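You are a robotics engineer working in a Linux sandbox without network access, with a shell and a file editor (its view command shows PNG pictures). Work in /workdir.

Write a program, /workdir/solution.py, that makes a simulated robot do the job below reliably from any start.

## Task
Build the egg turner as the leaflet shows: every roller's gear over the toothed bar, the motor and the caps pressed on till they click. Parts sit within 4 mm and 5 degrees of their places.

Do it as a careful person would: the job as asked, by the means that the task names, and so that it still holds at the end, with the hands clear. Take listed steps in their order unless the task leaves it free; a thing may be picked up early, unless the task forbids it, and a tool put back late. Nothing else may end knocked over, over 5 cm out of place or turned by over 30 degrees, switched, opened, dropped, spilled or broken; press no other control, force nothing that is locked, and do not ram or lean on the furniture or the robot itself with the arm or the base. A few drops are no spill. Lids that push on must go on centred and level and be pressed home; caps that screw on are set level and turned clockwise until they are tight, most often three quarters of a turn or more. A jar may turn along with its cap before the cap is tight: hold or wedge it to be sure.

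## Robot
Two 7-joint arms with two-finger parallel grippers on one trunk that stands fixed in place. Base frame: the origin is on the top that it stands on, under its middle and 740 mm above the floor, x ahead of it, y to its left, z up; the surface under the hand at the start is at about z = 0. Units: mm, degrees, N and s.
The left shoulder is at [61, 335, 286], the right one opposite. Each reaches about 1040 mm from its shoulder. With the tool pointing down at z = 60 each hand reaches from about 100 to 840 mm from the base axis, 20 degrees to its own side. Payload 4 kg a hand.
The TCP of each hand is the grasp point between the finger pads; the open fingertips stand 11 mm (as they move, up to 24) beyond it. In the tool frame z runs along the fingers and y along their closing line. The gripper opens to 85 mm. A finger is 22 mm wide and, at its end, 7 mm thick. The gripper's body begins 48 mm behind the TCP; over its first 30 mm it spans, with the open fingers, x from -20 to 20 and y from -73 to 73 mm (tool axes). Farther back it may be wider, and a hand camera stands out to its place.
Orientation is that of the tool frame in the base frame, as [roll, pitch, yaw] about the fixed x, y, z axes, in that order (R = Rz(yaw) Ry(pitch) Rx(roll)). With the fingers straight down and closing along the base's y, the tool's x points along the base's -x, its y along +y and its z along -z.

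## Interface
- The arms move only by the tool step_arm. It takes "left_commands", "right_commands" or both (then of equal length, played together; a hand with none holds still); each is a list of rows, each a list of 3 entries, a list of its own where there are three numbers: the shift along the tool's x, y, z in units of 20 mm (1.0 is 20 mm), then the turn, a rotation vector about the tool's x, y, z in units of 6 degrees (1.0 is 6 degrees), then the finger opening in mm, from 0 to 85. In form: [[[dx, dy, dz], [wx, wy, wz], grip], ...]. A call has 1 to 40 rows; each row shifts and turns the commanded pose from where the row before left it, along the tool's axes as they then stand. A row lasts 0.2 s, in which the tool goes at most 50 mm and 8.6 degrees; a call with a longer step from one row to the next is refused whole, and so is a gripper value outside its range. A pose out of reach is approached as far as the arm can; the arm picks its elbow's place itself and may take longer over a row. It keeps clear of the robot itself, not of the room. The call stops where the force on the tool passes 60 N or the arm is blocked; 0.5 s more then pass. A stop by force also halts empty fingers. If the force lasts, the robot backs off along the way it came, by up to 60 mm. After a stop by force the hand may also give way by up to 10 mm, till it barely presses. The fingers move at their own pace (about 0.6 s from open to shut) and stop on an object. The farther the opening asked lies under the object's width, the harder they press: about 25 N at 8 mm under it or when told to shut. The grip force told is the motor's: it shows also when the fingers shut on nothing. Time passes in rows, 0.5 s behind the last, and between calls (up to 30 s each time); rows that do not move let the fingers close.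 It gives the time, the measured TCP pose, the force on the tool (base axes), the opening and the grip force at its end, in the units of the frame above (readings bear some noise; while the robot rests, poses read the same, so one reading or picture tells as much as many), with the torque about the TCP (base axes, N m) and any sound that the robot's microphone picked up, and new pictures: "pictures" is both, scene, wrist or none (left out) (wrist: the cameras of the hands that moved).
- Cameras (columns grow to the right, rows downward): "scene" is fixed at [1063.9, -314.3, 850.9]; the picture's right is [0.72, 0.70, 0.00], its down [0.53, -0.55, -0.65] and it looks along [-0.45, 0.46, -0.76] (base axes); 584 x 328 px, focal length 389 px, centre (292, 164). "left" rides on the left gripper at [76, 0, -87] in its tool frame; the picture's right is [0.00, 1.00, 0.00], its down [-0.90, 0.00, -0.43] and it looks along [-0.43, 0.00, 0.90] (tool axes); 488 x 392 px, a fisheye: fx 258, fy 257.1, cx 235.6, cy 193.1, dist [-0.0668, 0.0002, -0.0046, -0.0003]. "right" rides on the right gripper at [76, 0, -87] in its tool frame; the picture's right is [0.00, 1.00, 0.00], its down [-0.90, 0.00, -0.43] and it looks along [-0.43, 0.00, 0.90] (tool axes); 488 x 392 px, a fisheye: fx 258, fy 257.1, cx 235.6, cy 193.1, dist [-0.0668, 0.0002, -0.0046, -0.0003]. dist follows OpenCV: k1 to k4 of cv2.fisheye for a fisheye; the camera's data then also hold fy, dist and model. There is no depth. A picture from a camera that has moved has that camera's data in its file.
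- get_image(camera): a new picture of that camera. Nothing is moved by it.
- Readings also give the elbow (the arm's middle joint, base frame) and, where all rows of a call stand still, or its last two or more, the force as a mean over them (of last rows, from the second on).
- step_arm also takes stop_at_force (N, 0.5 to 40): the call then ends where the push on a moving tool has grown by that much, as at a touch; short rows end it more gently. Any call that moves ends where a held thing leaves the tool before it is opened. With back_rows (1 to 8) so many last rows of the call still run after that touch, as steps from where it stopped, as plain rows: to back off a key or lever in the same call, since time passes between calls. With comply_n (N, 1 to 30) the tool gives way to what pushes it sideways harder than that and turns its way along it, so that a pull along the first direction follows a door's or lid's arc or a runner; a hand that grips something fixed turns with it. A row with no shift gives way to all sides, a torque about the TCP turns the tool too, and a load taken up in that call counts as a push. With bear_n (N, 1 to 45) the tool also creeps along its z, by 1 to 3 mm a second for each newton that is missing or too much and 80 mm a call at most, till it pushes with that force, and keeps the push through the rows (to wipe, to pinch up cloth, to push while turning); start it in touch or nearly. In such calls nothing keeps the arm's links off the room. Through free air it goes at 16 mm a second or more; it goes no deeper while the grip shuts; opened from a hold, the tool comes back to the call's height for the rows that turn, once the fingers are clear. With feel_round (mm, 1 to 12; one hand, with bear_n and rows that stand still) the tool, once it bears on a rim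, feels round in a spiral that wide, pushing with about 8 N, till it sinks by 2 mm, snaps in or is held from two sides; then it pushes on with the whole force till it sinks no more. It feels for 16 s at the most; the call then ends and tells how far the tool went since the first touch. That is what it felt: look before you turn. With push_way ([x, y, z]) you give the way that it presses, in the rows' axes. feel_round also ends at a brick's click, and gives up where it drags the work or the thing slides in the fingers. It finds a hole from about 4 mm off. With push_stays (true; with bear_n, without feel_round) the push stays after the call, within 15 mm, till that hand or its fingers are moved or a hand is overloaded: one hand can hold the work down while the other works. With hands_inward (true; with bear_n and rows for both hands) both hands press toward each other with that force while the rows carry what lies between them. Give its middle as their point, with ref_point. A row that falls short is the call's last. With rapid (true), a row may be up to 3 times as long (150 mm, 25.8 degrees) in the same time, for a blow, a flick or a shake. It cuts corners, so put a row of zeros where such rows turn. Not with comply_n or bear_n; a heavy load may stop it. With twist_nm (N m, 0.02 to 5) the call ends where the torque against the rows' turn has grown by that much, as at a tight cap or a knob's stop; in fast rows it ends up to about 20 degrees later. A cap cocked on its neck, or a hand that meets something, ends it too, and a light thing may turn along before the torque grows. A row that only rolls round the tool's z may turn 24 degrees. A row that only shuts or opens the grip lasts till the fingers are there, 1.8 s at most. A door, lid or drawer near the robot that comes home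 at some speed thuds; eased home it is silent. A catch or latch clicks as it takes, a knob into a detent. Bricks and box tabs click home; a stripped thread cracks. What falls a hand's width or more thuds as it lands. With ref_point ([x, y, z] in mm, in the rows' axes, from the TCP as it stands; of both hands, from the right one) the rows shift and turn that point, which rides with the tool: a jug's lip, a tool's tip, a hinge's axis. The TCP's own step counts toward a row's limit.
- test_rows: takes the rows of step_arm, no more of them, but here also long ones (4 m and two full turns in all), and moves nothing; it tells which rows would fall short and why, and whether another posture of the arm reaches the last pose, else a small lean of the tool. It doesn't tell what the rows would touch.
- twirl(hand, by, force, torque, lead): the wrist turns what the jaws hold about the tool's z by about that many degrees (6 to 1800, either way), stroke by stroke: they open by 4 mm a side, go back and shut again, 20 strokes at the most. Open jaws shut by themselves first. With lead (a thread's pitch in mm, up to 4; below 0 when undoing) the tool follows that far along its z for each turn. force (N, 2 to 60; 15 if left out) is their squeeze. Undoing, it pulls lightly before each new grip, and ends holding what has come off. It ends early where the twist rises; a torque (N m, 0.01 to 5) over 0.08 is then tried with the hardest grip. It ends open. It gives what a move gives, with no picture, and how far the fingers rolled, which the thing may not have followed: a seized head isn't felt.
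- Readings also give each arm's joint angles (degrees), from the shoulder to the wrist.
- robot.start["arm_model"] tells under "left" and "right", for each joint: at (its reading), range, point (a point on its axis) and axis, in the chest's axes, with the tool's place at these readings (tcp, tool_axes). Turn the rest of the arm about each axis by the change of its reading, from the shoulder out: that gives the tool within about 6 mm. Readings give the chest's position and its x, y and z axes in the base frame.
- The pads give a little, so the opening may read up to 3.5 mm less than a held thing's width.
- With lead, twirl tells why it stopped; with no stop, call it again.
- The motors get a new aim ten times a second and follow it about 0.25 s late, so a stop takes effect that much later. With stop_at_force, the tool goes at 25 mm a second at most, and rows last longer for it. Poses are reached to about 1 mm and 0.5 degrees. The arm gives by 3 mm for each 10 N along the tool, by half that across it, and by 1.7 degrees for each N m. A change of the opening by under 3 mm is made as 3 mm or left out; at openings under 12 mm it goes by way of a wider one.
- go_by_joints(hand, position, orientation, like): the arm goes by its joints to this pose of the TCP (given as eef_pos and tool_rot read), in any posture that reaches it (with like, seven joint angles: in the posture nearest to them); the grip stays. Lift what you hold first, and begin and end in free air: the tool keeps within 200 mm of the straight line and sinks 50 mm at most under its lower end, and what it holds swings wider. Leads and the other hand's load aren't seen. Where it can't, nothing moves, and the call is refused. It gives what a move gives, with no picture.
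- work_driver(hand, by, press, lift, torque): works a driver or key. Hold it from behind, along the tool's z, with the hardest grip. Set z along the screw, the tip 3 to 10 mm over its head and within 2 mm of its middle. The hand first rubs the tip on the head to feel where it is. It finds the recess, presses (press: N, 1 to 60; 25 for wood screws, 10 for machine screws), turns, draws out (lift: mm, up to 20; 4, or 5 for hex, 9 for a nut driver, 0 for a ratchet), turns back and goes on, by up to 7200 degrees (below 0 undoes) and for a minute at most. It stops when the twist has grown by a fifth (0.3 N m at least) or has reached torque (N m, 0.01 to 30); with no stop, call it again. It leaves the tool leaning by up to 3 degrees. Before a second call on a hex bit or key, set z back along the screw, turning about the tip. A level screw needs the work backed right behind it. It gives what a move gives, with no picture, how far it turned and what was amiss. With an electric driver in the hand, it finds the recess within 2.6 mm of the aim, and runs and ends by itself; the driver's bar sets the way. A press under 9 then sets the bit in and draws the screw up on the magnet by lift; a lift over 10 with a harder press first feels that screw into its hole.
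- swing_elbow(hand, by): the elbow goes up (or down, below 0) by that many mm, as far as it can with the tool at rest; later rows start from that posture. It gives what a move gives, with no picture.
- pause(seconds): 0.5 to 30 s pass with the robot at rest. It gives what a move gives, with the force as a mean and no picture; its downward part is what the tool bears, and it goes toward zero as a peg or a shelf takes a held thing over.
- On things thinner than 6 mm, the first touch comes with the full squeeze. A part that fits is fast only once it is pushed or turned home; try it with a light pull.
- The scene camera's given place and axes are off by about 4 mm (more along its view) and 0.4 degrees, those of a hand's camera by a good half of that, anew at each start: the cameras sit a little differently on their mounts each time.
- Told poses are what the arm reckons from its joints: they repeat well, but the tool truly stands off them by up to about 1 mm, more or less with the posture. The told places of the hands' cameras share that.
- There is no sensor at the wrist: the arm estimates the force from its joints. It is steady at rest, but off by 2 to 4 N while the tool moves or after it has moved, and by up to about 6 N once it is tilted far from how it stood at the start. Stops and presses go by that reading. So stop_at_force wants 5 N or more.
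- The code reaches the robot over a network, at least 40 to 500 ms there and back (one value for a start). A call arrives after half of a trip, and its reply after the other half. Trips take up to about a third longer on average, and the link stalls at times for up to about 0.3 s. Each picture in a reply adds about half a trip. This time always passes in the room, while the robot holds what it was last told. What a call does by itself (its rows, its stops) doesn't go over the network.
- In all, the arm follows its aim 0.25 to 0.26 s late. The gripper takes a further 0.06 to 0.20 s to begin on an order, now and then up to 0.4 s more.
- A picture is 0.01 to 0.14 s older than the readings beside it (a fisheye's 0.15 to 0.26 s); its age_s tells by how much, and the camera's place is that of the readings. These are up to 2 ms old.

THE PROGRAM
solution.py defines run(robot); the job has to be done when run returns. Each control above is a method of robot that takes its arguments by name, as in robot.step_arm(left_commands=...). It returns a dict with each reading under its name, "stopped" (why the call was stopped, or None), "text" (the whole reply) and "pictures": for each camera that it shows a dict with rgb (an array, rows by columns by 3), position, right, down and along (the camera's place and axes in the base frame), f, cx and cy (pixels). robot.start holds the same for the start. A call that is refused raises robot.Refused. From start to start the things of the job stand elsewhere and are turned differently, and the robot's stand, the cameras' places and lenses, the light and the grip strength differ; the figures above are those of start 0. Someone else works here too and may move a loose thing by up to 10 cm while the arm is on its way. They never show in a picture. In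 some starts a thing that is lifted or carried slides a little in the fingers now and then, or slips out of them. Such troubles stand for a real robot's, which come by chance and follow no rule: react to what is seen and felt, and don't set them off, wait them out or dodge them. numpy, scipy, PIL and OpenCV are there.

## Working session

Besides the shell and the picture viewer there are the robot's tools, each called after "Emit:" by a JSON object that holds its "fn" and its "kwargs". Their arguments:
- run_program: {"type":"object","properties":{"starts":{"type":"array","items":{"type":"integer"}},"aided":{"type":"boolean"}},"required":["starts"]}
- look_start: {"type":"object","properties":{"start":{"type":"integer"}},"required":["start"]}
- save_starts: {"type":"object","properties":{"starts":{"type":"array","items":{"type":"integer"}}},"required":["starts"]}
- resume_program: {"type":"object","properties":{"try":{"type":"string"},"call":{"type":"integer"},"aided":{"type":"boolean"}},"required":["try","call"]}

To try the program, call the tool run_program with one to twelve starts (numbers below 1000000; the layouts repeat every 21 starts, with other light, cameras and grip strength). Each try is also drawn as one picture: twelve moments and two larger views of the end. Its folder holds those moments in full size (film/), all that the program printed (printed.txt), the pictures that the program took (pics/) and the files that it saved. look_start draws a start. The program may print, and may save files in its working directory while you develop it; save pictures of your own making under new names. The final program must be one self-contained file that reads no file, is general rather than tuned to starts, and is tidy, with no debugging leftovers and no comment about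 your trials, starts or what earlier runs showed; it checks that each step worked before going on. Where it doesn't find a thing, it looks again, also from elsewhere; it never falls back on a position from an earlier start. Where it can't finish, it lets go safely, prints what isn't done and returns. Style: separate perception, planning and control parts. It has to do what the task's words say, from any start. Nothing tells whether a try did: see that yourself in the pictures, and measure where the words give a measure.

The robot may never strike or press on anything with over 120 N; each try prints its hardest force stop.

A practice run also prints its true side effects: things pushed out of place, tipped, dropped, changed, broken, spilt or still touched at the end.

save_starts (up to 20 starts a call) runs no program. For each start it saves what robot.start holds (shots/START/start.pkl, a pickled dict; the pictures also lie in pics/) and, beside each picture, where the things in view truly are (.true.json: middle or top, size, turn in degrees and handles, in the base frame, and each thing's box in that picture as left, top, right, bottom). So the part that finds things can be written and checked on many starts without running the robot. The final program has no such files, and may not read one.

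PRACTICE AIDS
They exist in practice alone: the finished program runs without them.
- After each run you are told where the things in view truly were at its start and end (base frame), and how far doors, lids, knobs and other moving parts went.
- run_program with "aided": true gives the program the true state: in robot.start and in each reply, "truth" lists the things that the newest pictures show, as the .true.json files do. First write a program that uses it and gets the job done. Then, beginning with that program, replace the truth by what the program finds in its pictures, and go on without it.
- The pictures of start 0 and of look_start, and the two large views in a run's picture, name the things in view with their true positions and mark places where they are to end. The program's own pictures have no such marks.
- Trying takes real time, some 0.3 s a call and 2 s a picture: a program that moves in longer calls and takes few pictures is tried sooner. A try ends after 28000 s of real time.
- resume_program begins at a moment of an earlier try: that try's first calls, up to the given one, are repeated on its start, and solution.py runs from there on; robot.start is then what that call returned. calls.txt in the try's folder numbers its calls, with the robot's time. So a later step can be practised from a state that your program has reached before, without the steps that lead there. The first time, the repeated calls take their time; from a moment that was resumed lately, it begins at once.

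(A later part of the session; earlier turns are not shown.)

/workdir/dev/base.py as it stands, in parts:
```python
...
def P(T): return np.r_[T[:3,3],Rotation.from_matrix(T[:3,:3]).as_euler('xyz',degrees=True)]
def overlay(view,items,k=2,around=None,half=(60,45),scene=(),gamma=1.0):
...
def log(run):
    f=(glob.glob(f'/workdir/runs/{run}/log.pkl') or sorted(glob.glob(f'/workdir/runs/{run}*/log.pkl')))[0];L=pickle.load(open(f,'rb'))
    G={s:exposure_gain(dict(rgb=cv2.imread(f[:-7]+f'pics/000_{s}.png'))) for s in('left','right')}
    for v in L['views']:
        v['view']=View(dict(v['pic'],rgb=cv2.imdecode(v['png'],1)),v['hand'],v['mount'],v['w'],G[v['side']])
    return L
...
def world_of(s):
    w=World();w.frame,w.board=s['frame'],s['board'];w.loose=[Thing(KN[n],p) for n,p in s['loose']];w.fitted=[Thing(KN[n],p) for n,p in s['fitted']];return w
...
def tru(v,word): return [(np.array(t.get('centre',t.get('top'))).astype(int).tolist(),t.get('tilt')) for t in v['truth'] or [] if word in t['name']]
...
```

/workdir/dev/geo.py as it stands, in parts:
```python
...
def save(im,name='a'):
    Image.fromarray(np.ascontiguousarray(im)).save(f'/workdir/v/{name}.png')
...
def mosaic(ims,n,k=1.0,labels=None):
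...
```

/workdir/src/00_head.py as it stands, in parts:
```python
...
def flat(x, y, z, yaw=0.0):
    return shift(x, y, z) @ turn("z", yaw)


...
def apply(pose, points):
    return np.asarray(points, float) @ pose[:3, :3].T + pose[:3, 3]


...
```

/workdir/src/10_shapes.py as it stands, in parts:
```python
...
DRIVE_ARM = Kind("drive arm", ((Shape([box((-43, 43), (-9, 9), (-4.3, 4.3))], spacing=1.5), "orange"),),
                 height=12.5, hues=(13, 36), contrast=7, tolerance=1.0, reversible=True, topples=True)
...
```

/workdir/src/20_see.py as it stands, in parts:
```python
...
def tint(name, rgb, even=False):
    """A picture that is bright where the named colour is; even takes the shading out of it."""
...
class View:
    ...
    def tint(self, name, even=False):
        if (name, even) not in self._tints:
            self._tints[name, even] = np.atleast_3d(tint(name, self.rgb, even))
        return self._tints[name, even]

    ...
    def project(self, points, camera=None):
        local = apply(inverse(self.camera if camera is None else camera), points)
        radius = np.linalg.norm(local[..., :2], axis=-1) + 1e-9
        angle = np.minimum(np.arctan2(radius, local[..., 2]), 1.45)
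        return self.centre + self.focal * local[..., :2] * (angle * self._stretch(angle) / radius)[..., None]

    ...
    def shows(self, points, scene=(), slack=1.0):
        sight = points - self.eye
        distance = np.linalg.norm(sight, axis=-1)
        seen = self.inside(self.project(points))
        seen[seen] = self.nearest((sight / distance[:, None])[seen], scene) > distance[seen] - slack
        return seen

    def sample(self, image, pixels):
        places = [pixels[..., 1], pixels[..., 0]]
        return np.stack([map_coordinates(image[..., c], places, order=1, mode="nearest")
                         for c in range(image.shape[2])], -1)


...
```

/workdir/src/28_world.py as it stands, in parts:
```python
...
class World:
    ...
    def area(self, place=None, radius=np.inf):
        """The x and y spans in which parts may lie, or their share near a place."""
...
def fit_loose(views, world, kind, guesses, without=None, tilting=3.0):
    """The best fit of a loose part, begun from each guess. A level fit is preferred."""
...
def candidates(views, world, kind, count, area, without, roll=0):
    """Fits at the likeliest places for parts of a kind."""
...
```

Emit:
{"fn": "run_program", "kwargs": {"starts": [301,304,307,310,313,316], "aided": true}}

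```text
start 301: the program ran to its end; ended at 1470 s after 673 calls; force stops 0; side effects: none; picture: runs/022_start301/film.png
truly, at the start (base frame, mm): toothed bar middle [581.0, 380.0, 41.0], turned 180.0 degrees; egg roller middle [710.0, -135.0, 26.0], turned 180.0 degrees; egg roller middle [658.0, -135.0, 26.0], turned 180.0 degrees; egg roller middle [606.0, -135.0, 26.0], turned 180.0 degrees; egg roller middle [554.0, -135.0, 26.0], turned 180.0 degrees; egg roller middle [502.0, -135.0, 26.0], turned 180.0 degrees; egg roller middle [450.0, -135.0, 26.0], turned 180.0 degrees; keeper strip middle [580.0, 430.0, 23.0], turned 180.0 degrees; lane divider middle [580.0, 532.0, 24.0], turned 180.0 degrees; keeper strip middle [580.0, 482.0, 23.0], turned 180.0 degrees; lane divider middle [580.0, 578.0, 24.0], turned 180.0 degrees; drive arm middle [690.0, 300.0, 22.0], turned 90.0 degrees; push cap middle [716.0, 171.0, 17.0], turned -7.0 degrees; push cap middle [733.0, 65.0, 17.0], turned -107.0 degrees; push cap middle [651.0, 9.0, 17.0], turned 14.0 degrees; push cap middle [600.0, -4.0, 17.0], turned -35.0 degrees
truly, at the end (base frame, mm): toothed bar middle [463.0, 177.0, 35.0], turned 89.0 degrees; egg roller middle [532.0, 61.0, 33.0], turned 89.0 degrees; egg roller middle [531.0, 98.0, 33.0], turned 90.0 degrees; egg roller middle [532.0, 134.0, 33.0], turned -90.0 degrees; egg roller middle [534.0, 242.0, 33.0], turned 90.0 degrees; egg roller middle [533.0, 205.0, 33.0], turned 90.0 degrees; egg roller middle [532.0, 170.0, 33.0], turned 90.0 degrees; keeper strip middle [450.0, 152.0, 47.0], turned 90.0 degrees; lane divider middle [512.0, 151.0, 61.0], turned 90.0 degrees; keeper strip middle [613.0, 150.0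, 47.0], turned 90.0 degrees; lane divider middle [561.0, 151.0, 61.0], turned 90.0 degrees; drive arm middle [498.0, 306.0, 48.0], turned -89.0 degrees; push cap middle [449.0, 35.0, 59.0], turned -57.0 degrees; push cap middle [614.0, 268.0, 59.0], turned -93.0 degrees; push cap middle [613.0, 34.0, 59.0], turned 54.0 degrees; push cap middle [450.0, 269.0, 59.0], turned 31.0 degrees
6] pick left lane divider cost 0.0 [581. 578.  26.]
  held 0.95/1.00/107  [-0.   0.  -0.1 -0.   0.1 -0. ]
  down lane divider [-0.2 -0.1  1.1] [-0.8 -0.2  2.6] False
  gap 1.2 0.99/1.00/107
  check lane divider 0.96/0.82/359 [-0.2  0.   0.3] [-0.8  0.   1.6]
  review drive arm 0.88/0.97/177 [-0.9 -0.7  0.7] [-0.9 -0.9  0.6]
  review lane divider 0.96/0.81/510 [ 0.8 -1.3 -0.4] [-0.2 -1.3  0.8]
  review lane divider 1.00/1.00/393 [-0.1 -0.  -0.3] [-0.5 -0.  -0. ]
The egg turner is built.
cpu 188

start 304: the program ran to its end; ended at 1491 s after 630 calls; force stops 0; side effects: none; picture: runs/022_start304/film.png
truly, at the start (base frame, mm): toothed bar middle [581.0, 380.0, 41.0], turned 180.0 degrees; egg roller middle [710.0, -135.0, 26.0], turned 180.0 degrees; egg roller middle [658.0, -135.0, 26.0], turned 180.0 degrees; egg roller middle [606.0, -135.0, 26.0], turned 180.0 degrees; egg roller middle [554.0, -135.0, 26.0], turned 180.0 degrees; egg roller middle [502.0, -135.0, 26.0], turned 180.0 degrees; egg roller middle [450.0, -135.0, 26.0], turned 180.0 degrees; keeper strip middle [580.0, 430.0, 23.0], turned 180.0 degrees; lane divider middle [580.0, 532.0, 24.0], turned 180.0 degrees; keeper strip middle [580.0, 482.0, 23.0], turned 180.0 degrees; lane divider middle [580.0, 578.0, 24.0], turned 180.0 degrees; drive arm middle [690.0, 300.0, 22.0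], turned 90.0 degrees; push cap middle [751.0, 182.0, 8.0], turned -90.0 degrees; push cap middle [739.0, -10.0, 17.0], turned -24.0 degrees; push cap middle [635.0, -22.0, 17.0], turned 121.0 degrees; push cap middle [709.0, 235.0, 17.0], turned 72.0 degrees
truly, at the end (base frame, mm): toothed bar middle [462.0, 176.0, 35.0], turned 90.0 degrees; egg roller middle [531.0, 60.0, 33.0], turned 90.0 degrees; egg roller middle [532.0, 97.0, 33.0], turned 90.0 degrees; egg roller middle [531.0, 133.0, 33.0], turned 90.0 degrees; egg roller middle [532.0, 240.0, 33.0], turned -90.0 degrees; egg roller middle [531.0, 204.0, 33.0], turned 90.0 degrees; egg roller middle [530.0, 168.0, 33.0], turned 90.0 degrees; keeper strip middle [449.0, 150.0, 47.0], turned 90.0 degrees; lane divider middle [511.0, 150.0, 61.0], turned 90.0 degrees; keeper strip middle [612.0, 150.0, 47.0], turned 90.0 degrees; lane divider middle [561.0, 150.0, 61.0], turned 90.0 degrees; drive arm middle [690.0, 300.0, 22.0], turned 90.0 degrees; push cap middle [613.0, 33.0, 59.0], turned -71.0 degrees; push cap middle [449.0, 33.0, 59.0], turned 17.0 degrees; push cap middle [448.0, 267.0, 59.0], turned 178.0 degrees; push cap middle [612.0, 267.0, 59.0], turned 87.0 degrees
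1.00/107  [-0.1  0.  -0.1 -0.   0.1  0. ]
  down lane divider [ 0.3 -0.5 -0.1] [-2.2 -0.9  3.3] False
  gap 0.2 0.97/1.00/107
  check lane divider 0.94/1.00/341 [ 0.4 -0.2  0.5] [ 0.2 -0.2  1. ]
[c616 v232 t1462] pick left lane divider cost 0.0 [580. 578.  24.]
  held 0.95/1.00/105  [-0.5  0.  -0.1 -0.   0.2  0. ]
  down lane divider [0.6 0.  0.4] [-0.2  0.8  4.4] False
  gap 1.4 1.00/1.00/105
  check lane divider 0.86/0.78/390 [ 0.4 -0.2  0.1] [-0.  -0.2  1. ]
The egg turner is built.
cpu 242

start 307: the program ran to its end; ended at 1456 s after 610 calls; force stops 0; side effects: none; picture: runs/022_start307/film.png
truly, at the start (base frame, mm): toothed bar middle [581.0, 380.0, 41.0], turned 180.0 degrees; egg roller middle [710.0, -135.0, 26.0], turned 180.0 degrees; egg roller middle [658.0, -135.0, 26.0], turned 180.0 degrees; egg roller middle [606.0, -135.0, 26.0], turned 180.0 degrees; egg roller middle [554.0, -135.0, 26.0], turned 180.0 degrees; egg roller middle [502.0, -135.0, 26.0], turned 180.0 degrees; egg roller middle [450.0, -135.0, 26.0], turned 180.0 degrees; keeper strip middle [580.0, 430.0, 23.0], turned 180.0 degrees; lane divider middle [580.0, 532.0, 24.0], turned 180.0 degrees; keeper strip middle [580.0, 482.0, 23.0], turned 180.0 degrees; lane divider middle [580.0, 578.0, 24.0], turned 180.0 degrees; drive arm middle [690.0, 300.0, 22.0], turned 90.0 degrees; push cap middle [678.0, 98.0, 17.0], turned 88.0 degrees; push cap middle [635.0, -19.0, 17.0], turned -123.0 degrees; push cap middle [702.0, 332.0, 17.0], turned 160.0 degrees; push cap middle [649.0, 336.0, 17.0], turned -108.0 degrees
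truly, at the end (base frame, mm): toothed bar middle [462.0, 175.0, 35.0], turned 90.0 degrees; egg roller middle [531.0, 60.0, 33.0], turned 90.0 degrees; egg roller middle [531.0, 97.0, 33.0], turned 90.0 degrees; egg roller middle [532.0, 132.0, 33.0], turned 90.0 degrees; egg roller middle [531.0, 240.0, 33.0], turned 90.0 degrees; egg roller middle [531.0, 204.0, 33.0], turned -90.0 degrees; egg roller middle [531.0, 168.0, 33.0], turned 90.0 degrees; keeper strip middle [449.0, 149.0, 47.0], turned 90.0 degrees; lane divider middle [580.0, 532.0, 24.0], turned 180.0 degrees; keeper strip middle [613.0, 149.0, 47.0], turned 90.0 degrees; lane divider middle [580.0, 578.0, 24.0], turned 180.0 degrees; drive arm middle [529.0, -111.0, 14.0], turned -49.0 degrees; push cap middle [613.0, 267.0, 59.0], turned 107.0 degrees; push cap middle [449.0, 267.0, 59.0], turned -94.0 degrees; push cap middle [613.0, 33.0, 59.0], turned -122.0 degrees; push cap middle [449.0, 33.0, 59.0], turned -44.0 degrees
197 t1319] survey 
Trouble: no drive arm is in sight.
[c576 v201 t1334] recover 
[c578 v201 t1344] survey 
Trouble: no drive arm is in sight.
[c583 v205 t1359] recover 
[c585 v205 t1369] survey 
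Trouble: there is no way to take the drive arm.
[c593 v211 t1403] recover 
[c595 v211 t1406] survey 
Trouble: no drive arm is in sight.
[c600 v215 t1420] recover 
[c602 v215 t1430] survey 
Trouble: no drive arm is in sight.
[c607 v219 t1444] recover 
GAVE UP <lambda> []
The egg turner is built.
cpu 153

start 310: the program ran to its end; ended at 1580 s after 579 calls; force stops 0; side effects: none; picture: runs/022_start310/film.png
truly, at the start (base frame, mm): toothed bar middle [631.0, 330.0, 41.0], turned 180.0 degrees; egg roller middle [760.0, -185.0, 26.0], turned 180.0 degrees; egg roller middle [708.0, -185.0, 26.0], turned 180.0 degrees; egg roller middle [656.0, -185.0, 26.0], turned 180.0 degrees; egg roller middle [604.0, -185.0, 26.0], turned 180.0 degrees; egg roller middle [552.0, -185.0, 26.0], turned 180.0 degrees; egg roller middle [500.0, -185.0, 26.0], turned 180.0 degrees; keeper strip middle [630.0, 380.0, 23.0], turned 180.0 degrees; lane divider middle [630.0, 482.0, 24.0], turned 180.0 degrees; keeper strip middle [630.0, 432.0, 23.0], turned 180.0 degrees; lane divider middle [630.0, 528.0, 24.0], turned 180.0 degrees; drive arm middle [740.0, 250.0, 22.0], turned 90.0 degrees; push cap middle [774.0, 18.0, 17.0], turned 80.0 degrees; push cap middle [738.0, 120.0, 17.0], turned 45.0 degrees; push cap middle [786.0, 211.0, 17.0], turned 162.0 degrees; push cap middle [786.0, 367.0, 17.0], turned 124.0 degrees
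truly, at the end (base frame, mm): toothed bar middle [513.0, 126.0, 35.0], turned 90.0 degrees; egg roller middle [582.0, 10.0, 33.0], turned 90.0 degrees; egg roller middle [582.0, 46.0, 33.0], turned 90.0 degrees; egg roller middle [581.0, 82.0, 33.0], turned 90.0 degrees; egg roller middle [581.0, 118.0, 33.0], turned 90.0 degrees; egg roller middle [583.0, 154.0, 33.0], turned 90.0 degrees; egg roller middle [583.0, 190.0, 33.0], turned 90.0 degrees; keeper strip middle [499.0, 100.0, 47.0], turned 90.0 degrees; lane divider middle [561.0, 99.0, 61.0], turned 90.0 degrees; keeper strip middle [662.0, 100.0, 49.0], turned 90.0 degrees; lane divider middle [611.0, 100.0, 61.0], turned 90.0 degrees; drive arm middle [740.0, 252.0, 22.0], turned 94.0 degrees; push cap middle [663.0, 217.0, 59.0], turned 110.0 degrees; push cap middle [499.0, -17.0, 59.0], turned 44.0 degrees; push cap middle [744.0, 270.0, 17.0], turned 178.0 degrees; push cap middle [499.0, 217.0, 59.0], turned 120.0 degrees
.00/110  [-0.4 -0.  -0.1  0.   0.1  0. ]
  down lane divider [ 0.8 -0.4 -0.2] [-0.4 -0.9  1.2] False
  gap -0.1 1.00/1.00/110
  check lane divider 0.88/0.86/403 [ 0.6 -0.3  0.1] [ 0.9 -0.3  0.8]
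[c565 v233 t1550] pick left lane divider cost 0.0 [630. 527.  22.]
  held 1.00/1.00/110  [ 0.1 -0.  -0.1  0.   0.1  0. ]
  down lane divider [ 0.9 -0.2 -0.4] [0.4 0.1 0.1] False
  gap 0.3 1.00/1.00/110
  check lane divider 0.98/0.89/349 [ 0.7 -0.1 -0.6] [ 0.8 -0.1  0.2]
The egg turner is built.
cpu 370

start 313: the program ran to its end; ended at 1355 s after 590 calls; force stops 0; side effects: none; picture: runs/022_start313/film.png
truly, at the start (base frame, mm): toothed bar middle [580.0, 380.0, 41.0], turned -180.0 degrees; egg roller middle [711.0, -135.0, 26.0], turned -180.0 degrees; egg roller middle [659.0, -135.0, 26.0], turned -180.0 degrees; egg roller middle [607.0, -135.0, 26.0], turned -180.0 degrees; egg roller middle [555.0, -135.0, 26.0], turned -180.0 degrees; egg roller middle [503.0, -135.0, 26.0], turned -180.0 degrees; egg roller middle [451.0, -135.0, 26.0], turned -180.0 degrees; keeper strip middle [580.0, 430.0, 23.0], turned -180.0 degrees; lane divider middle [580.0, 532.0, 24.0], turned -180.0 degrees; keeper strip middle [580.0, 482.0, 23.0], turned -180.0 degrees; lane divider middle [580.0, 578.0, 24.0], turned -180.0 degrees; drive arm middle [690.0, 300.0, 22.0], turned 90.0 degrees; push cap middle [668.0, -22.0, 17.0], turned -180.0 degrees; push cap middle [681.0, 213.0, 17.0], turned -34.0 degrees; push cap middle [684.0, 261.0, 17.0], turned 138.0 degrees; push cap middle [727.0, 237.0, 17.0], turned 80.0 degrees
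truly, at the end (base frame, mm): toothed bar middle [463.0, 178.0, 35.0], turned 90.0 degrees; egg roller middle [532.0, 61.0, 33.0], turned 90.0 degrees; egg roller middle [532.0, 97.0, 33.0], turned 90.0 degrees; egg roller middle [532.0, 133.0, 33.0], turned 90.0 degrees; egg roller middle [534.0, 240.0, 33.0], turned 90.0 degrees; egg roller middle [532.0, 205.0, 33.0], turned 90.0 degrees; egg roller middle [533.0, 169.0, 33.0], turned 90.0 degrees; keeper strip middle [450.0, 150.0, 47.0], turned 90.0 degrees; lane divider middle [511.0, 151.0, 61.0], turned 90.0 degrees; keeper strip middle [613.0, 150.0, 47.0], turned 90.0 degrees; lane divider middle [561.0, 150.0, 61.0], turned 90.0 degrees; drive arm middle [499.0, 306.0, 48.0], turned 89.0 degrees; push cap middle [613.0, 33.0, 59.0], turned -135.0 degrees; push cap middle [450.0, 268.0, 59.0], turned 23.0 degrees; push cap middle [449.0, 34.0, 59.0], turned 138.0 degrees; push cap middle [614.0, 267.0, 59.0], turned 100.0 degrees
7] pick left lane divider cost 0.0 [580. 578.  24.]
  held 0.97/1.00/107  [-0.2 -0.  -0.1  0.   0.1 -0. ]
  down lane divider [ 0.4 -0.1  0.7] [-2.  -0.3  3.4] False
  gap 1.2 0.98/1.00/107
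  check lane divider 0.98/0.82/349 [ 0.5 -0.6 -0.5] [-0.3 -0.6  0.8]
  review drive arm 0.90/1.00/184 [ 0.6 -0.5  1.5] [ 0.6 -0.7  1.1]
  review lane divider 0.99/0.91/515 [ 0.2 -0.2 -0.1] [-0.5 -0.2  0.9]
  review lane divider 0.99/1.00/391 [ 0.4 -0.5  0. ] [-0.1 -0.5  0.4]
The egg turner is built.
cpu 134

start 316: the program ran to its end; ended at 1725 s after 653 calls; force stops 0; side effects: none; picture: runs/022_start316/film.png
truly, at the start (base frame, mm): toothed bar middle [581.0, 380.0, 41.0], turned 180.0 degrees; egg roller middle [710.0, -135.0, 26.0], turned 180.0 degrees; egg roller middle [658.0, -135.0, 26.0], turned 180.0 degrees; egg roller middle [606.0, -135.0, 26.0], turned 180.0 degrees; egg roller middle [554.0, -135.0, 26.0], turned 180.0 degrees; egg roller middle [502.0, -135.0, 26.0], turned 180.0 degrees; egg roller middle [450.0, -135.0, 26.0], turned 180.0 degrees; keeper strip middle [580.0, 430.0, 23.0], turned 180.0 degrees; lane divider middle [580.0, 532.0, 24.0], turned 180.0 degrees; keeper strip middle [580.0, 482.0, 23.0], turned 180.0 degrees; lane divider middle [580.0, 578.0, 24.0], turned 180.0 degrees; drive arm middle [690.0, 300.0, 22.0], turned 90.0 degrees; push cap middle [680.0, 162.0, 17.0], turned 51.0 degrees; push cap middle [739.0, 201.0, 17.0], turned -2.0 degrees; push cap middle [750.0, 105.0, 8.0], turned -166.0 degrees; push cap middle [649.0, -18.0, 17.0], turned -27.0 degrees
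truly, at the end (base frame, mm): toothed bar middle [463.0, 176.0, 35.0], turned 90.0 degrees; egg roller middle [532.0, 59.0, 33.0], turned 90.0 degrees; egg roller middle [532.0, 96.0, 33.0], turned 90.0 degrees; egg roller middle [531.0, 132.0, 33.0], turned 90.0 degrees; egg roller middle [532.0, 239.0, 33.0], turned 90.0 degrees; egg roller middle [531.0, 204.0, 33.0], turned 90.0 degrees; egg roller middle [531.0, 168.0, 33.0], turned 90.0 degrees; keeper strip middle [449.0, 149.0, 47.0], turned 90.0 degrees; lane divider middle [512.0, 149.0, 61.0], turned 90.0 degrees; keeper strip middle [612.0, 149.0, 47.0], turned 90.0 degrees; lane divider middle [561.0, 149.0, 61.0], turned 90.0 degrees; drive arm middle [497.0, 305.0, 48.0], turned 90.0 degrees; push cap middle [449.0, 266.0, 59.0], turned 67.0 degrees; push cap middle [449.0, 32.0, 59.0], turned 22.0 degrees; push cap middle [613.0, 33.0, 59.0], turned -164.0 degrees; push cap middle [613.0, 267.0, 59.0], turned 10.0 degrees
2] pick left lane divider cost 0.0 [579. 578.  23.]
  held 0.95/1.00/106  [ 1.   0.   0.  -0.  -0.   0.1]
  down lane divider [ 0.6 -0.1 -0.4] [ 1.2  1.1 -0.5] False
  gap 0.0 1.00/1.00/106
  check lane divider 0.98/0.93/352 [ 0.5 -0.2 -0.2] [-0.4 -0.2  1.1]
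  review drive arm 0.91/0.97/183 [ 0.5 -0.7  0.5] [ 0.5 -0.4  1.5]
  review lane divider 0.96/0.79/524 [ 0.7 -1.  -0.3] [ 0.6 -1.   0.8]
  review lane divider 0.98/1.00/399 [ 0.8 -0.3 -0.6] [ 0.5 -0.3 -0.7]
The egg turner is built.
cpu 154
```

```bash
cd /workdir; for s in 304 307 310 301 313 316; do echo "== $s"; grep -E "DROP|Trouble|GAVE|hand_over|set_down|survey|Traceback|Error" runs/022_start$s/printed.txt | grep -v "Trouble: dropped" | sed -E 's/^  DROP ([a-z ]+) row ([0-9]).*/D-\1\2/; s/Trouble: //; s/\[c[0-9]+ v([0-9]+) t[0-9]+\] /v\1 /' | cut -c1-70| tr '\n' '|' | sed 's/ strip//g; s/toothed //g; s/lane //g'; echo; done
```

```text
== 304
D-bar3|v20 set_down |v23 set_down |D-bar1|D-bar1|D-roller2|D-roller3|the roller didn't go down into its place.|D-keeper3|D-keeper2|D-keeper0|D-cap1|D-cap0|D-cap0|D-cap3|v160 set_down |v165 set_down |v172 set_down |D-motor2|D-motor0|D-motor3|a motor isn't where it was.|v190 survey |no motor is in sight.|v194 survey |no motor is in sight.|v198 survey |a motor isn't where it was.|v205 survey |no motor is in sight.|v209 survey |no motor is in sight.|GAVE UP advance ['motor']|D-divider2|D-divider2|
== 307
D-bar1|D-bar1|D-bar3|v26 set_down |D-roller1|D-roller2|the roller didn't go down into its place.|D-keeper0|D-keeper3|D-keeper0|the keeper didn't go down into its place.|D-cap0|D-cap3|D-cap2|D-cap1|v158 set_down |D-motor3|D-motor0|D-motor1|D-drive arm3|v183 hand_over |v184 set_down |D-drive arm0|D-drive arm3|a drive arm isn't where it was.|v197 survey |no drive arm is in sight.|v201 survey |no drive arm is in sight.|v205 survey |there is no way to take the drive arm.|v211 survey |no drive arm is in sight.|v215 survey |no drive arm is in sight.|GAVE UP <lambda> []|
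== 310
D-bar1|D-bar3|D-bar3|D-roller1|D-roller3|D-keeper3|D-keeper1|D-keeper2|D-cap1|D-cap3|a cap isn't where it was.|D-cap3|a cap isn't where it was.|D-cap2|v155 survey |a cap isn't where it was.|v162 survey |a cap isn't where it was.|v169 survey |a cap isn't where it was.|GAVE UP advance ['cap']|D-motor0|D-motor3|a motor isn't where it was.|v192 survey |no motor is in sight.|v196 survey |no motor is in sight.|v200 survey |no motor is in sight.|v204 survey |no motor is in sight.|v208 survey |no motor is in sight.|v212 survey |no motor is in sight.|GAVE UP advance ['motor']|D-divider3|D-divider0|
== 301
D-bar2|D-bar3|D-bar3|D-roller2|D-roller0|D-keeper1|D-keeper1|D-keeper0|D-cap3|a cap isn't where it was.|D-cap3|D-cap0|a cap isn't where it was.|D-cap0|v145 survey |v152 set_down |v155 set_down |v158 set_down |a cap isn't where it was.|v165 survey |D-motor2|D-motor0|D-motor0|D-drive arm0|D-drive arm0|D-drive arm3|v208 hand_over |v209 set_down |D-divider1|D-divider1|
== 313
D-bar3|D-bar0|D-bar0|D-roller3|D-roller0|D-keeper1|D-keeper0|D-keeper1|D-cap0|D-cap1|D-cap0|D-cap2|D-motor2|D-motor1|D-motor0|D-drive arm1|D-drive arm0|D-drive arm2|D-divider3|D-divider1|
== 316
D-bar0|D-bar3|v23 set_down |D-bar0|D-roller1|D-roller3|the roller didn't go down into its place.|D-keeper1|D-keeper3|D-keeper2|D-cap0|D-cap2|D-cap2|D-cap2|D-motor2|D-motor0|D-motor2|D-drive arm3|D-drive arm3|v192 set_down |D-drive arm3|a drive arm isn't where it was.|v198 survey |no drive arm is in sight.|v202 survey |D-divider1|D-divider3|v226 hand_over |
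```

```bash
cd /workdir/dev; cat > t.py <<'E'
from base import *
A,B,C=log('022_start304'),log('022_start307'),log('022_start310')
for L,word in ((B,'drive'),(C,'cap'),(C,'keeper'),(A,'motor'),(C,'motor')):
    last=None;o=[]
    for i,v in enumerate(L['views']):
        if i<(178 if word in('drive','motor') else 128): continue
        t=sorted(tru(v,word))
        for x in t:
            if x not in [y for _,y in o]: o.append((i,x))
    print(word,o[:22])
vs=[A['views'][i] for i in (187,188)]+[C['views'][i] for i in (189,190)]+[B['views'][i] for i in (194,195,209)]+[C['views'][i] for i in (159,160)]
print([v['who'][0] for v in vs])
save(mosaic([overlay(v['view'],[],k=1,gamma=.8) for v in vs],3))
E
python t.py
```

```text
drive [(178, ([674, 302, 26], 90)), (183, ([590, -1, 138], 135)), (184, ([550, -121, 14], 180)), (191, ([544, -121, 14], 180)), (194, ([529, -111, 14], 180))]
cap [(128, ([737, 247, 34], 0)), (128, ([738, 120, 17], 0)), (128, ([774, 18, 17], 0)), (128, ([786, 367, 17], 0)), (133, ([683, 191, 17], 0)), (144, ([783, 366, 17], 0)), (149, ([499, 217, 86], 0)), (150, ([498, 217, 59], 0)), (153, ([662, 217, 85], 0)), (154, ([564, 100, 234], 15)), (155, ([499, 217, 59], 0)), (155, ([663, 217, 59], 0)), (176, ([499, -18, 88], 0)), (177, ([499, -17, 59], 0)), (189, ([744, 270, 17], 87))]
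keeper [(128, ([498, 101, 47], 0)), (128, ([662, 100, 47], 3)), (155, ([662, 100, 49], 1)), (177, ([499, 100, 47], 0))]
motor []
motor []
['examine', 'examine', 'examine', 'examine', 'examine', 'examine', 'examine', 'examine', 'examine']
```

View /workdir/v/a.png

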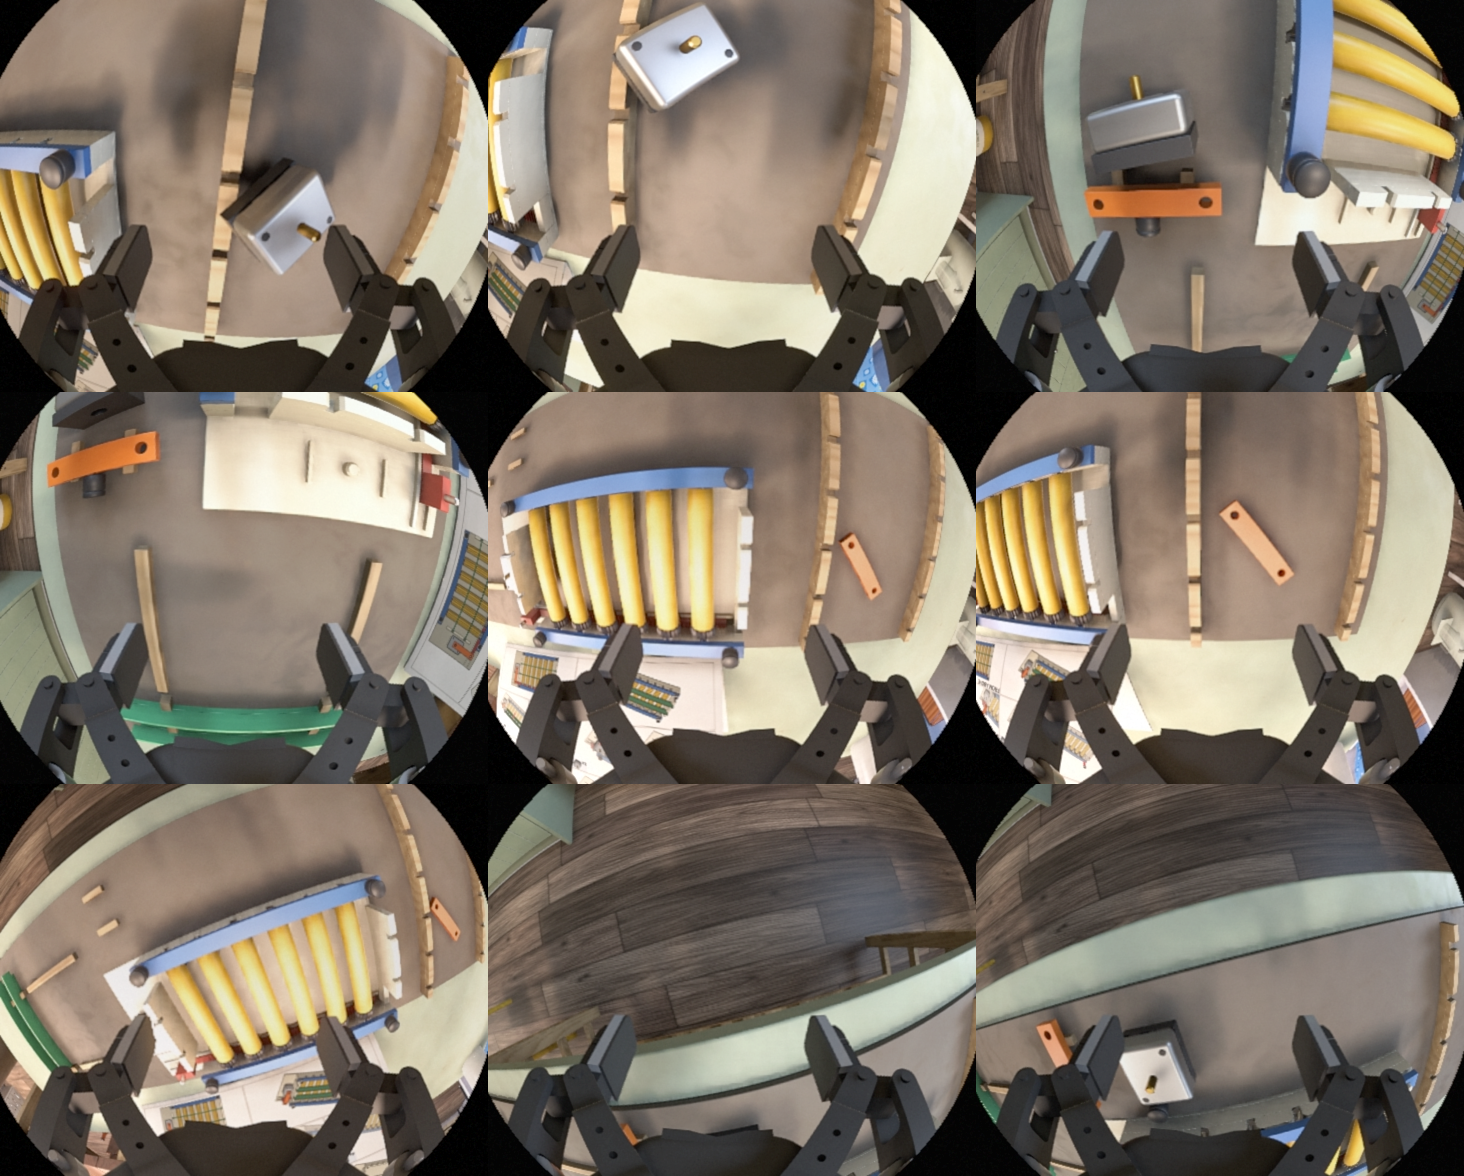

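```bash
cd /workdir/dev; sed -n 1,231p ../src/20_see.py; cat > t.py <<'E'
from base import *
L=log('022_start307')
for idx in ([194,195,196],[197,198,199,200],[201,202,203,204]):
    V=[L['views'][i] for i in idx];w=world_of(V[0]['state']);w.loose=[t for t in w.loose if t.kind is not DRIVE_ARM];views=[v['view'] for v in V]
    print(idx,V[0]['who'][0])
    for f in candidates(views,w,DRIVE_ARM,1,w.area(),None): print('  cand',P(f.pose).round(0),'%.2f %.2f %d'%(f.support,f.ends,f.seen))
    T=flat(529,-111,13.5,-49);f=fit_loose(views,w,DRIVE_ARM,[T]);print('  true',P(f.pose).round(0),'%.2f %.2f %d'%(f.support,f.ends,f.seen))
    for v in views:
        p=apply(T,[(0,0,4),(0,20,-4),(0,-20,-4)])
        if v.shows(p).all(): c=v.sample(v.rgb,v.project(p));print('   ',c.round(0).tolist(),tint('orange',c).round(0),tint('orange',c,even=True).round(0),cv2.cvtColor(c[None].astype(np.float32),cv2.COLOR_RGB2HSV)[0,:,0].round())
E
python t.py
```

```text
# ======================================================================================
# Perception: pictures, and fitting a shape's outline to them
# ======================================================================================

TONE_OFFSET = 14.0              # with it added, an sRGB value grows in proportion with a change of exposure


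def exposure_gain(picture):
    """The gain that brings a dim camera's pictures up to the usual brightness."""
    light = np.percentile(np.mean(picture["rgb"], axis=-1), 95)
    return float(np.clip((200 + TONE_OFFSET) / (light + TONE_OFFSET), 1, 6))


def tint(name, rgb, even=False):
    """A picture that is bright where the named colour is; even takes the shading out of it."""
    red, green, blue = np.moveaxis(rgb, -1, 0)
    if name == "white":
        return np.minimum(np.minimum(red, green), blue)
    if name == "dark":
        return -(red + green + blue) / 3
    if name == "soot":
        return -rgb.max(-1) - np.maximum(red - blue, 0)
    if name == "any":
        return rgb
    value = {"yellow": (red + green) / 2 - blue, "red": red - green, "orange": red - blue,
             "blue": blue - red, "green": green - red}[name]
    return value * 200 / (rgb.max(-1) + 40) if even else value


class View:
    """One picture of a hand's fisheye camera, with the pose that the hand had."""

    def __init__(self, picture, hand, mount, opening, gain):
        self.rgb = (np.asarray(picture["rgb"], np.float32)[..., :3] + TONE_OFFSET) * gain - TONE_OFFSET
        self.focal = np.array([picture["f"], picture.get("fy", picture["f"])])
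        self.centre = np.array([picture["cx"], picture["cy"]])
        self.dist = np.asarray(picture.get("dist", np.zeros(4)), float)
        self.hand, self.mount = hand, mount
        self.gripper = gripper_shape(int(np.clip(round(opening), 0, 85)))
        self._tints = {}

    @property
    def camera(self):
        return self.hand @ self.mount

    @property
    def eye(self):
        return self.camera[:3, 3]

    def tint(self, name, even=False):
        if (name, even) not in self._tints:
            self._tints[name, even] = np.atleast_3d(tint(name, self.rgb, even))
        return self._tints[name, even]

    def _stretch(self, angle):
        return np.polyval(np.r_[self.dist[::-1], 1.0], angle * angle)

    def project(self, points, camera=None):
        local = apply(inverse(self.camera if camera is None else camera), points)
        radius = np.linalg.norm(local[..., :2], axis=-1) + 1e-9
        angle = np.minimum(np.arctan2(radius, local[..., 2]), 1.45)
        return self.centre + self.focal * local[..., :2] * (angle * self._stretch(angle) / radius)[..., None]

    def rays(self, pixels):
        offset = (np.asarray(pixels, float) - self.centre) / self.focal
        radius = np.linalg.norm(offset, axis=-1) + 1e-9
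        angle = radius
        for _ in range(8):
            angle = np.minimum(radius / self._stretch(angle), 1.45)
        local = np.concatenate([offset * (np.sin(angle) / radius)[..., None], np.cos(angle)[..., None]], -1)
        return local @ self.camera[:3, :3].T

    def inside(self, pixels, margin=4):
        size = np.array(self.rgb.shape[1::-1])
        return ((pixels >= margin) & (pixels < size - margin)).all(-1) & (
            np.linalg.norm(pixels - self.centre, axis=-1) < 0.9 * self.focal[0])

    def nearest(self, rays, scene):
        """How far each ray gets before the hand or a thing of the scene stops it (None: nothing does)."""
        if scene is None:
            return np.full(len(rays), np.inf)
        depth = self.gripper.cast(self.hand, self.eye, rays)
        for shape, pose in scene:
            depth = np.minimum(depth, shape.cast(pose, self.eye, rays))
        return depth

    def shows(self, points, scene=(), slack=1.0):
        sight = points - self.eye
        distance = np.linalg.norm(sight, axis=-1)
        seen = self.inside(self.project(points))
        seen[seen] = self.nearest((sight / distance[:, None])[seen], scene) > distance[seen] - slack
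        return seen

    def sample(self, image, pixels):
        places = [pixels[..., 1], pixels[..., 0]]
        return np.stack([map_coordinates(image[..., c], places, order=1, mode="nearest")
                         for c in range(image.shape[2])], -1)


def outline(view, shape, pose, scene, clearing=2.5):
    """Which edge points of a shape the view shows on its outline, with their pixels and outward normals."""
    facing = np.einsum("nkj,nj->nk", shape.normals, apply(inverse(pose), view.eye) - shape.points) > 0
    rim = np.nonzero(facing[:, 0] != facing[:, 1])[0]
    points = apply(pose, shape.points[rim])
    pixels = view.project(points)
    along, outward = (view.project(points + 0.1 * d @ pose[:3, :3].T) - pixels
                      for d in (shape.tangents[rim], shape.normals[rim].sum(1)))
    length = np.linalg.norm(along, axis=1)
    normals = along[:, ::-1] * (1, -1) / (length[:, None] + 1e-12)
    normals *= np.sign((normals * outward).sum(1))[:, None]
    keep = view.inside(pixels) & (length > 0.015)
    rim, points, pixels, normals = rim[keep], points[keep], pixels[keep], normals[keep]
    distance = np.linalg.norm(points - view.eye, axis=1)
    keep = np.ones(len(rim), bool)
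    for offset in (0.3, clearing, -0.3, -clearing):
        rays = view.rays(pixels[keep] + offset * normals[keep])
        own, other = shape.cast(pose, view.eye, rays, coloured_only=offset > 0), view.nearest(rays, scene)
        if offset > 0:
            keep[keep] = (other > distance[keep] - 2) & (own >= other)
        else:
            keep[keep] = (other > np.minimum(own, distance[keep]) - 2) & (own > distance[keep] - 2 + 10 * offset)
    return rim[keep], pixels[keep], normals[keep]


def find_edges(view, image, pixels, normals, reach):
    """Along each normal: how far off the strongest edge lies, and how strong it is."""
    steps = np.arange(-reach - 1, reach + 1.01, 0.25)
    line = pixels[:, None] + normals[:, None] * steps[:, None]
    across = normals[:, None, ::-1] * (1, -1)
    profile = np.mean([view.sample(image, line + k * across) for k in (-1, 0, 1)], axis=0)
    fall = profile[:, :-6] - profile[:, 6:]
    fall = fall[..., 0] if image.shape[2] == 1 else np.linalg.norm(fall, axis=2)
    best, rows = fall[:, 1:-1].argmax(1) + 1, np.arange(len(pixels))
    before, peak, after = (fall[rows, best + k] for k in (-1, 0, 1))
    offset = steps[3:-3][best] + 0.25 * np.clip((after - before) / (4 * peak - 2 * (before + after) + 1e-9), -1, 1)
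    return offset, np.where((peak >= before) & (peak >= after), peak, 0.0)


@dataclasses.dataclass
class Marks:
    points: np.ndarray          # on a shape's outline, in its own coordinates
    edges: np.ndarray           # the pixels of the edges next to them
    normals: np.ndarray
    found: np.ndarray           # whether that edge is strong enough to count
    across: np.ndarray          # whether the outline runs across the shape's length there


def edge_marks(view, kind, pose, scene, reach):
    marks = []
    for shape, colour in kind.layers:
        rim, pixels, normals = outline(view, shape, pose, scene)
        offset, strength = find_edges(view, view.tint(colour, even=reach > 2), pixels, normals, reach)
        marks.append((shape.points[rim], pixels + normals * offset[:, None], normals,
                      strength > kind.contrast, np.abs(shape.tangents[rim, 0]) < 0.5))
    return Marks(*(np.concatenate(column) for column in zip(*marks)))


def edge_misses(view, marks, pose, mount):
    misses = ((marks.edges - view.project(apply(pose, marks.points), view.hand @ mount)) * marks.normals).sum(1)
    return misses[marks.found]


def adjust(misses, state, slack, reach, trust=1.0):
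    """One robust least-squares step toward the state that makes the misses small."""
    miss = misses(state)
    slope = np.column_stack([(miss - misses(state + step)) / 0.01 for step in 0.01 * np.eye(len(state))])
    change = np.zeros(len(state))
    for scale in np.geomspace(reach, max(0.4, reach / 5), 6):
        weight = trust / (1 + ((miss - slope @ change) / scale) ** 2)
        normal = slope.T @ (slope * weight[:, None]) + np.diag(slack ** -2.0)
        change = np.linalg.solve(normal, slope.T @ (weight * miss) - state / slack ** 2)
    return state + change


@dataclasses.dataclass
class Fit:
    pose: np.ndarray
    seen: int = 0               # how many outline points were expected in the pictures
    support: float = 0.0        # the share of them that the pictures bear out
    ends: float = 0.0           # that share among the points at the shape's ends

    @property
    def score(self):
        return (self.support + 0.3 * self.ends) * min(1.0, self.seen / 20)


def fit_outline(views, kind, guess, slack, scene=(), reaches=(8, 5, 3, 2, 1.5), flanks=1.0):
    """Move a shape till its outline lies on the edges in the views.

    slack tells how far the guess may be off: three shifts and three turns in the shape's axes.
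    flanks is the weight of a point on the shape's long sides against one on its ends.
    The state's last entry is the blur's share: how much wider than its shape a thing looks.
    """
    slack, state = np.r_[slack, 0.3], np.zeros(7)
    for reach in reaches:
        marks = [edge_marks(view, kind, guess @ nudge(state), scene, reach) for view in views]
        found, across = np.concatenate([m.found for m in marks]), np.concatenate([m.across for m in marks])
        if found.sum() < 8:
            return Fit(guess @ nudge(state), len(found))

        def misses(x):
            pose = guess @ nudge(x)
            return np.concatenate([edge_misses(v, m, pose, v.mount) for v, m in zip(views, marks)]) - x[6]

        state = adjust(misses, state, slack, reach, np.where(across, 1.0, flanks)[found])
    miss = np.full(len(found), np.inf)
    miss[found] = np.abs(misses(state))
    ends = np.mean(miss[across] < 1.5 * kind.tolerance) if across.sum() > 1 else 0.5
    return Fit(guess @ nudge(state), len(found), float(np.mean(miss < kind.tolerance)), float(ends))


def fit_mount(views, frame):
    """Fit the camera's seat on its hand, and the frame's pose, to the frame and the open pads."""
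    slack = np.array([20, 20, 5, 0.05, 0.05, 10, 0.3, 3, 3, 5, 0.5, 0.5, 0.5, 0.3])
    told, state = views[0].mount, np.zeros(len(slack))
    for reach in (10, 6, 4, 3, 2, 1.5):
        frame_marks = [edge_marks(view, FRAME, frame @ nudge(state), (), reach) for view in views]
        pad_marks = [edge_marks(view, OPEN_PADS, view.hand, None, reach) for view in views]

        def misses(x):
            pose, mount = frame @ nudge(x), told @ nudge(x[7:])
            return np.concatenate(
                [edge_misses(v, m, pose, mount) - x[6] for v, m in zip(views, frame_marks)]
                + [edge_misses(v, m, v.hand, mount) - x[13] for v, m in zip(views, pad_marks)])

        state = adjust(misses, state, slack, reach)
        for view in views:
            view.mount = told @ nudge(state[7:])
    return told @ nudge(state[7:]), frame @ nudge(state)


[194, 195, 196] examine
  cand [560. 222.  53.   0.  -0.  -1.] 0.87 0.52 143
  cand [502. 221.  42.   0.  -0.  -1.] 0.71 0.58 140
  true [ 529. -111.   14.    0.    0.  -49.] 0.00 0.00 431
    [[231.0, 170.0, 121.0], [228.0, 172.0, 125.0], [231.0, 166.0, 117.0]] [110. 102. 114.] [81. 76. 84.] [27. 27. 26.]
    [[234.0, 176.0, 129.0], [231.0, 169.0, 120.0], [235.0, 178.0, 131.0]] [106. 111. 105.] [77. 82. 76.] [27. 26. 27.]
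    [[235.0, 176.0, 129.0], [236.0, 176.0, 127.0], [235.0, 175.0, 125.0]] [106. 109. 110.] [77. 79. 80.] [27. 27. 27.]
[197, 198, 199, 200] look_over
  cand [782. 642.  22.   0.   0. -90.] 0.00 0.00 142
  cand [782. 590.  23.   0.   0. -90.] 0.00 0.00 148
  true [ 537. -104.   18.    0.    0.  -52.] 0.00 0.00 365
    [[236.0, 168.0, 116.0], [239.0, 174.0, 123.0], [238.0, 169.0, 117.0]] [120. 116. 121.] [87. 83. 87.] [26. 26. 26.]
    [[226.0, 174.0, 129.0], [225.0, 178.0, 135.0], [225.0, 168.0, 123.0]] [ 97.  91. 101.] [73. 68. 77.] [28. 29. 27.]
[201, 202, 203, 204] look_over
  cand [561. 114.  46.  -1. -14.   0.] 0.50 0.36 274
  cand [562. 151.  45.   1. -15.  -5.] 0.45 0.44 256
  true [ 530. -110.   13.    0.    0.  -47.] 0.00 0.00 226
    [[247.0, 191.0, 143.0], [247.0, 191.0, 143.0], [247.0, 189.0, 141.0]] [104. 104. 106.] [72. 72. 74.] [28. 28. 27.]
    [[254.0, 164.0, 105.0], [255.0, 174.0, 117.0], [255.0, 161.0, 101.0]] [149. 137. 155.] [101.  93. 105.] [24. 25. 23.]
```

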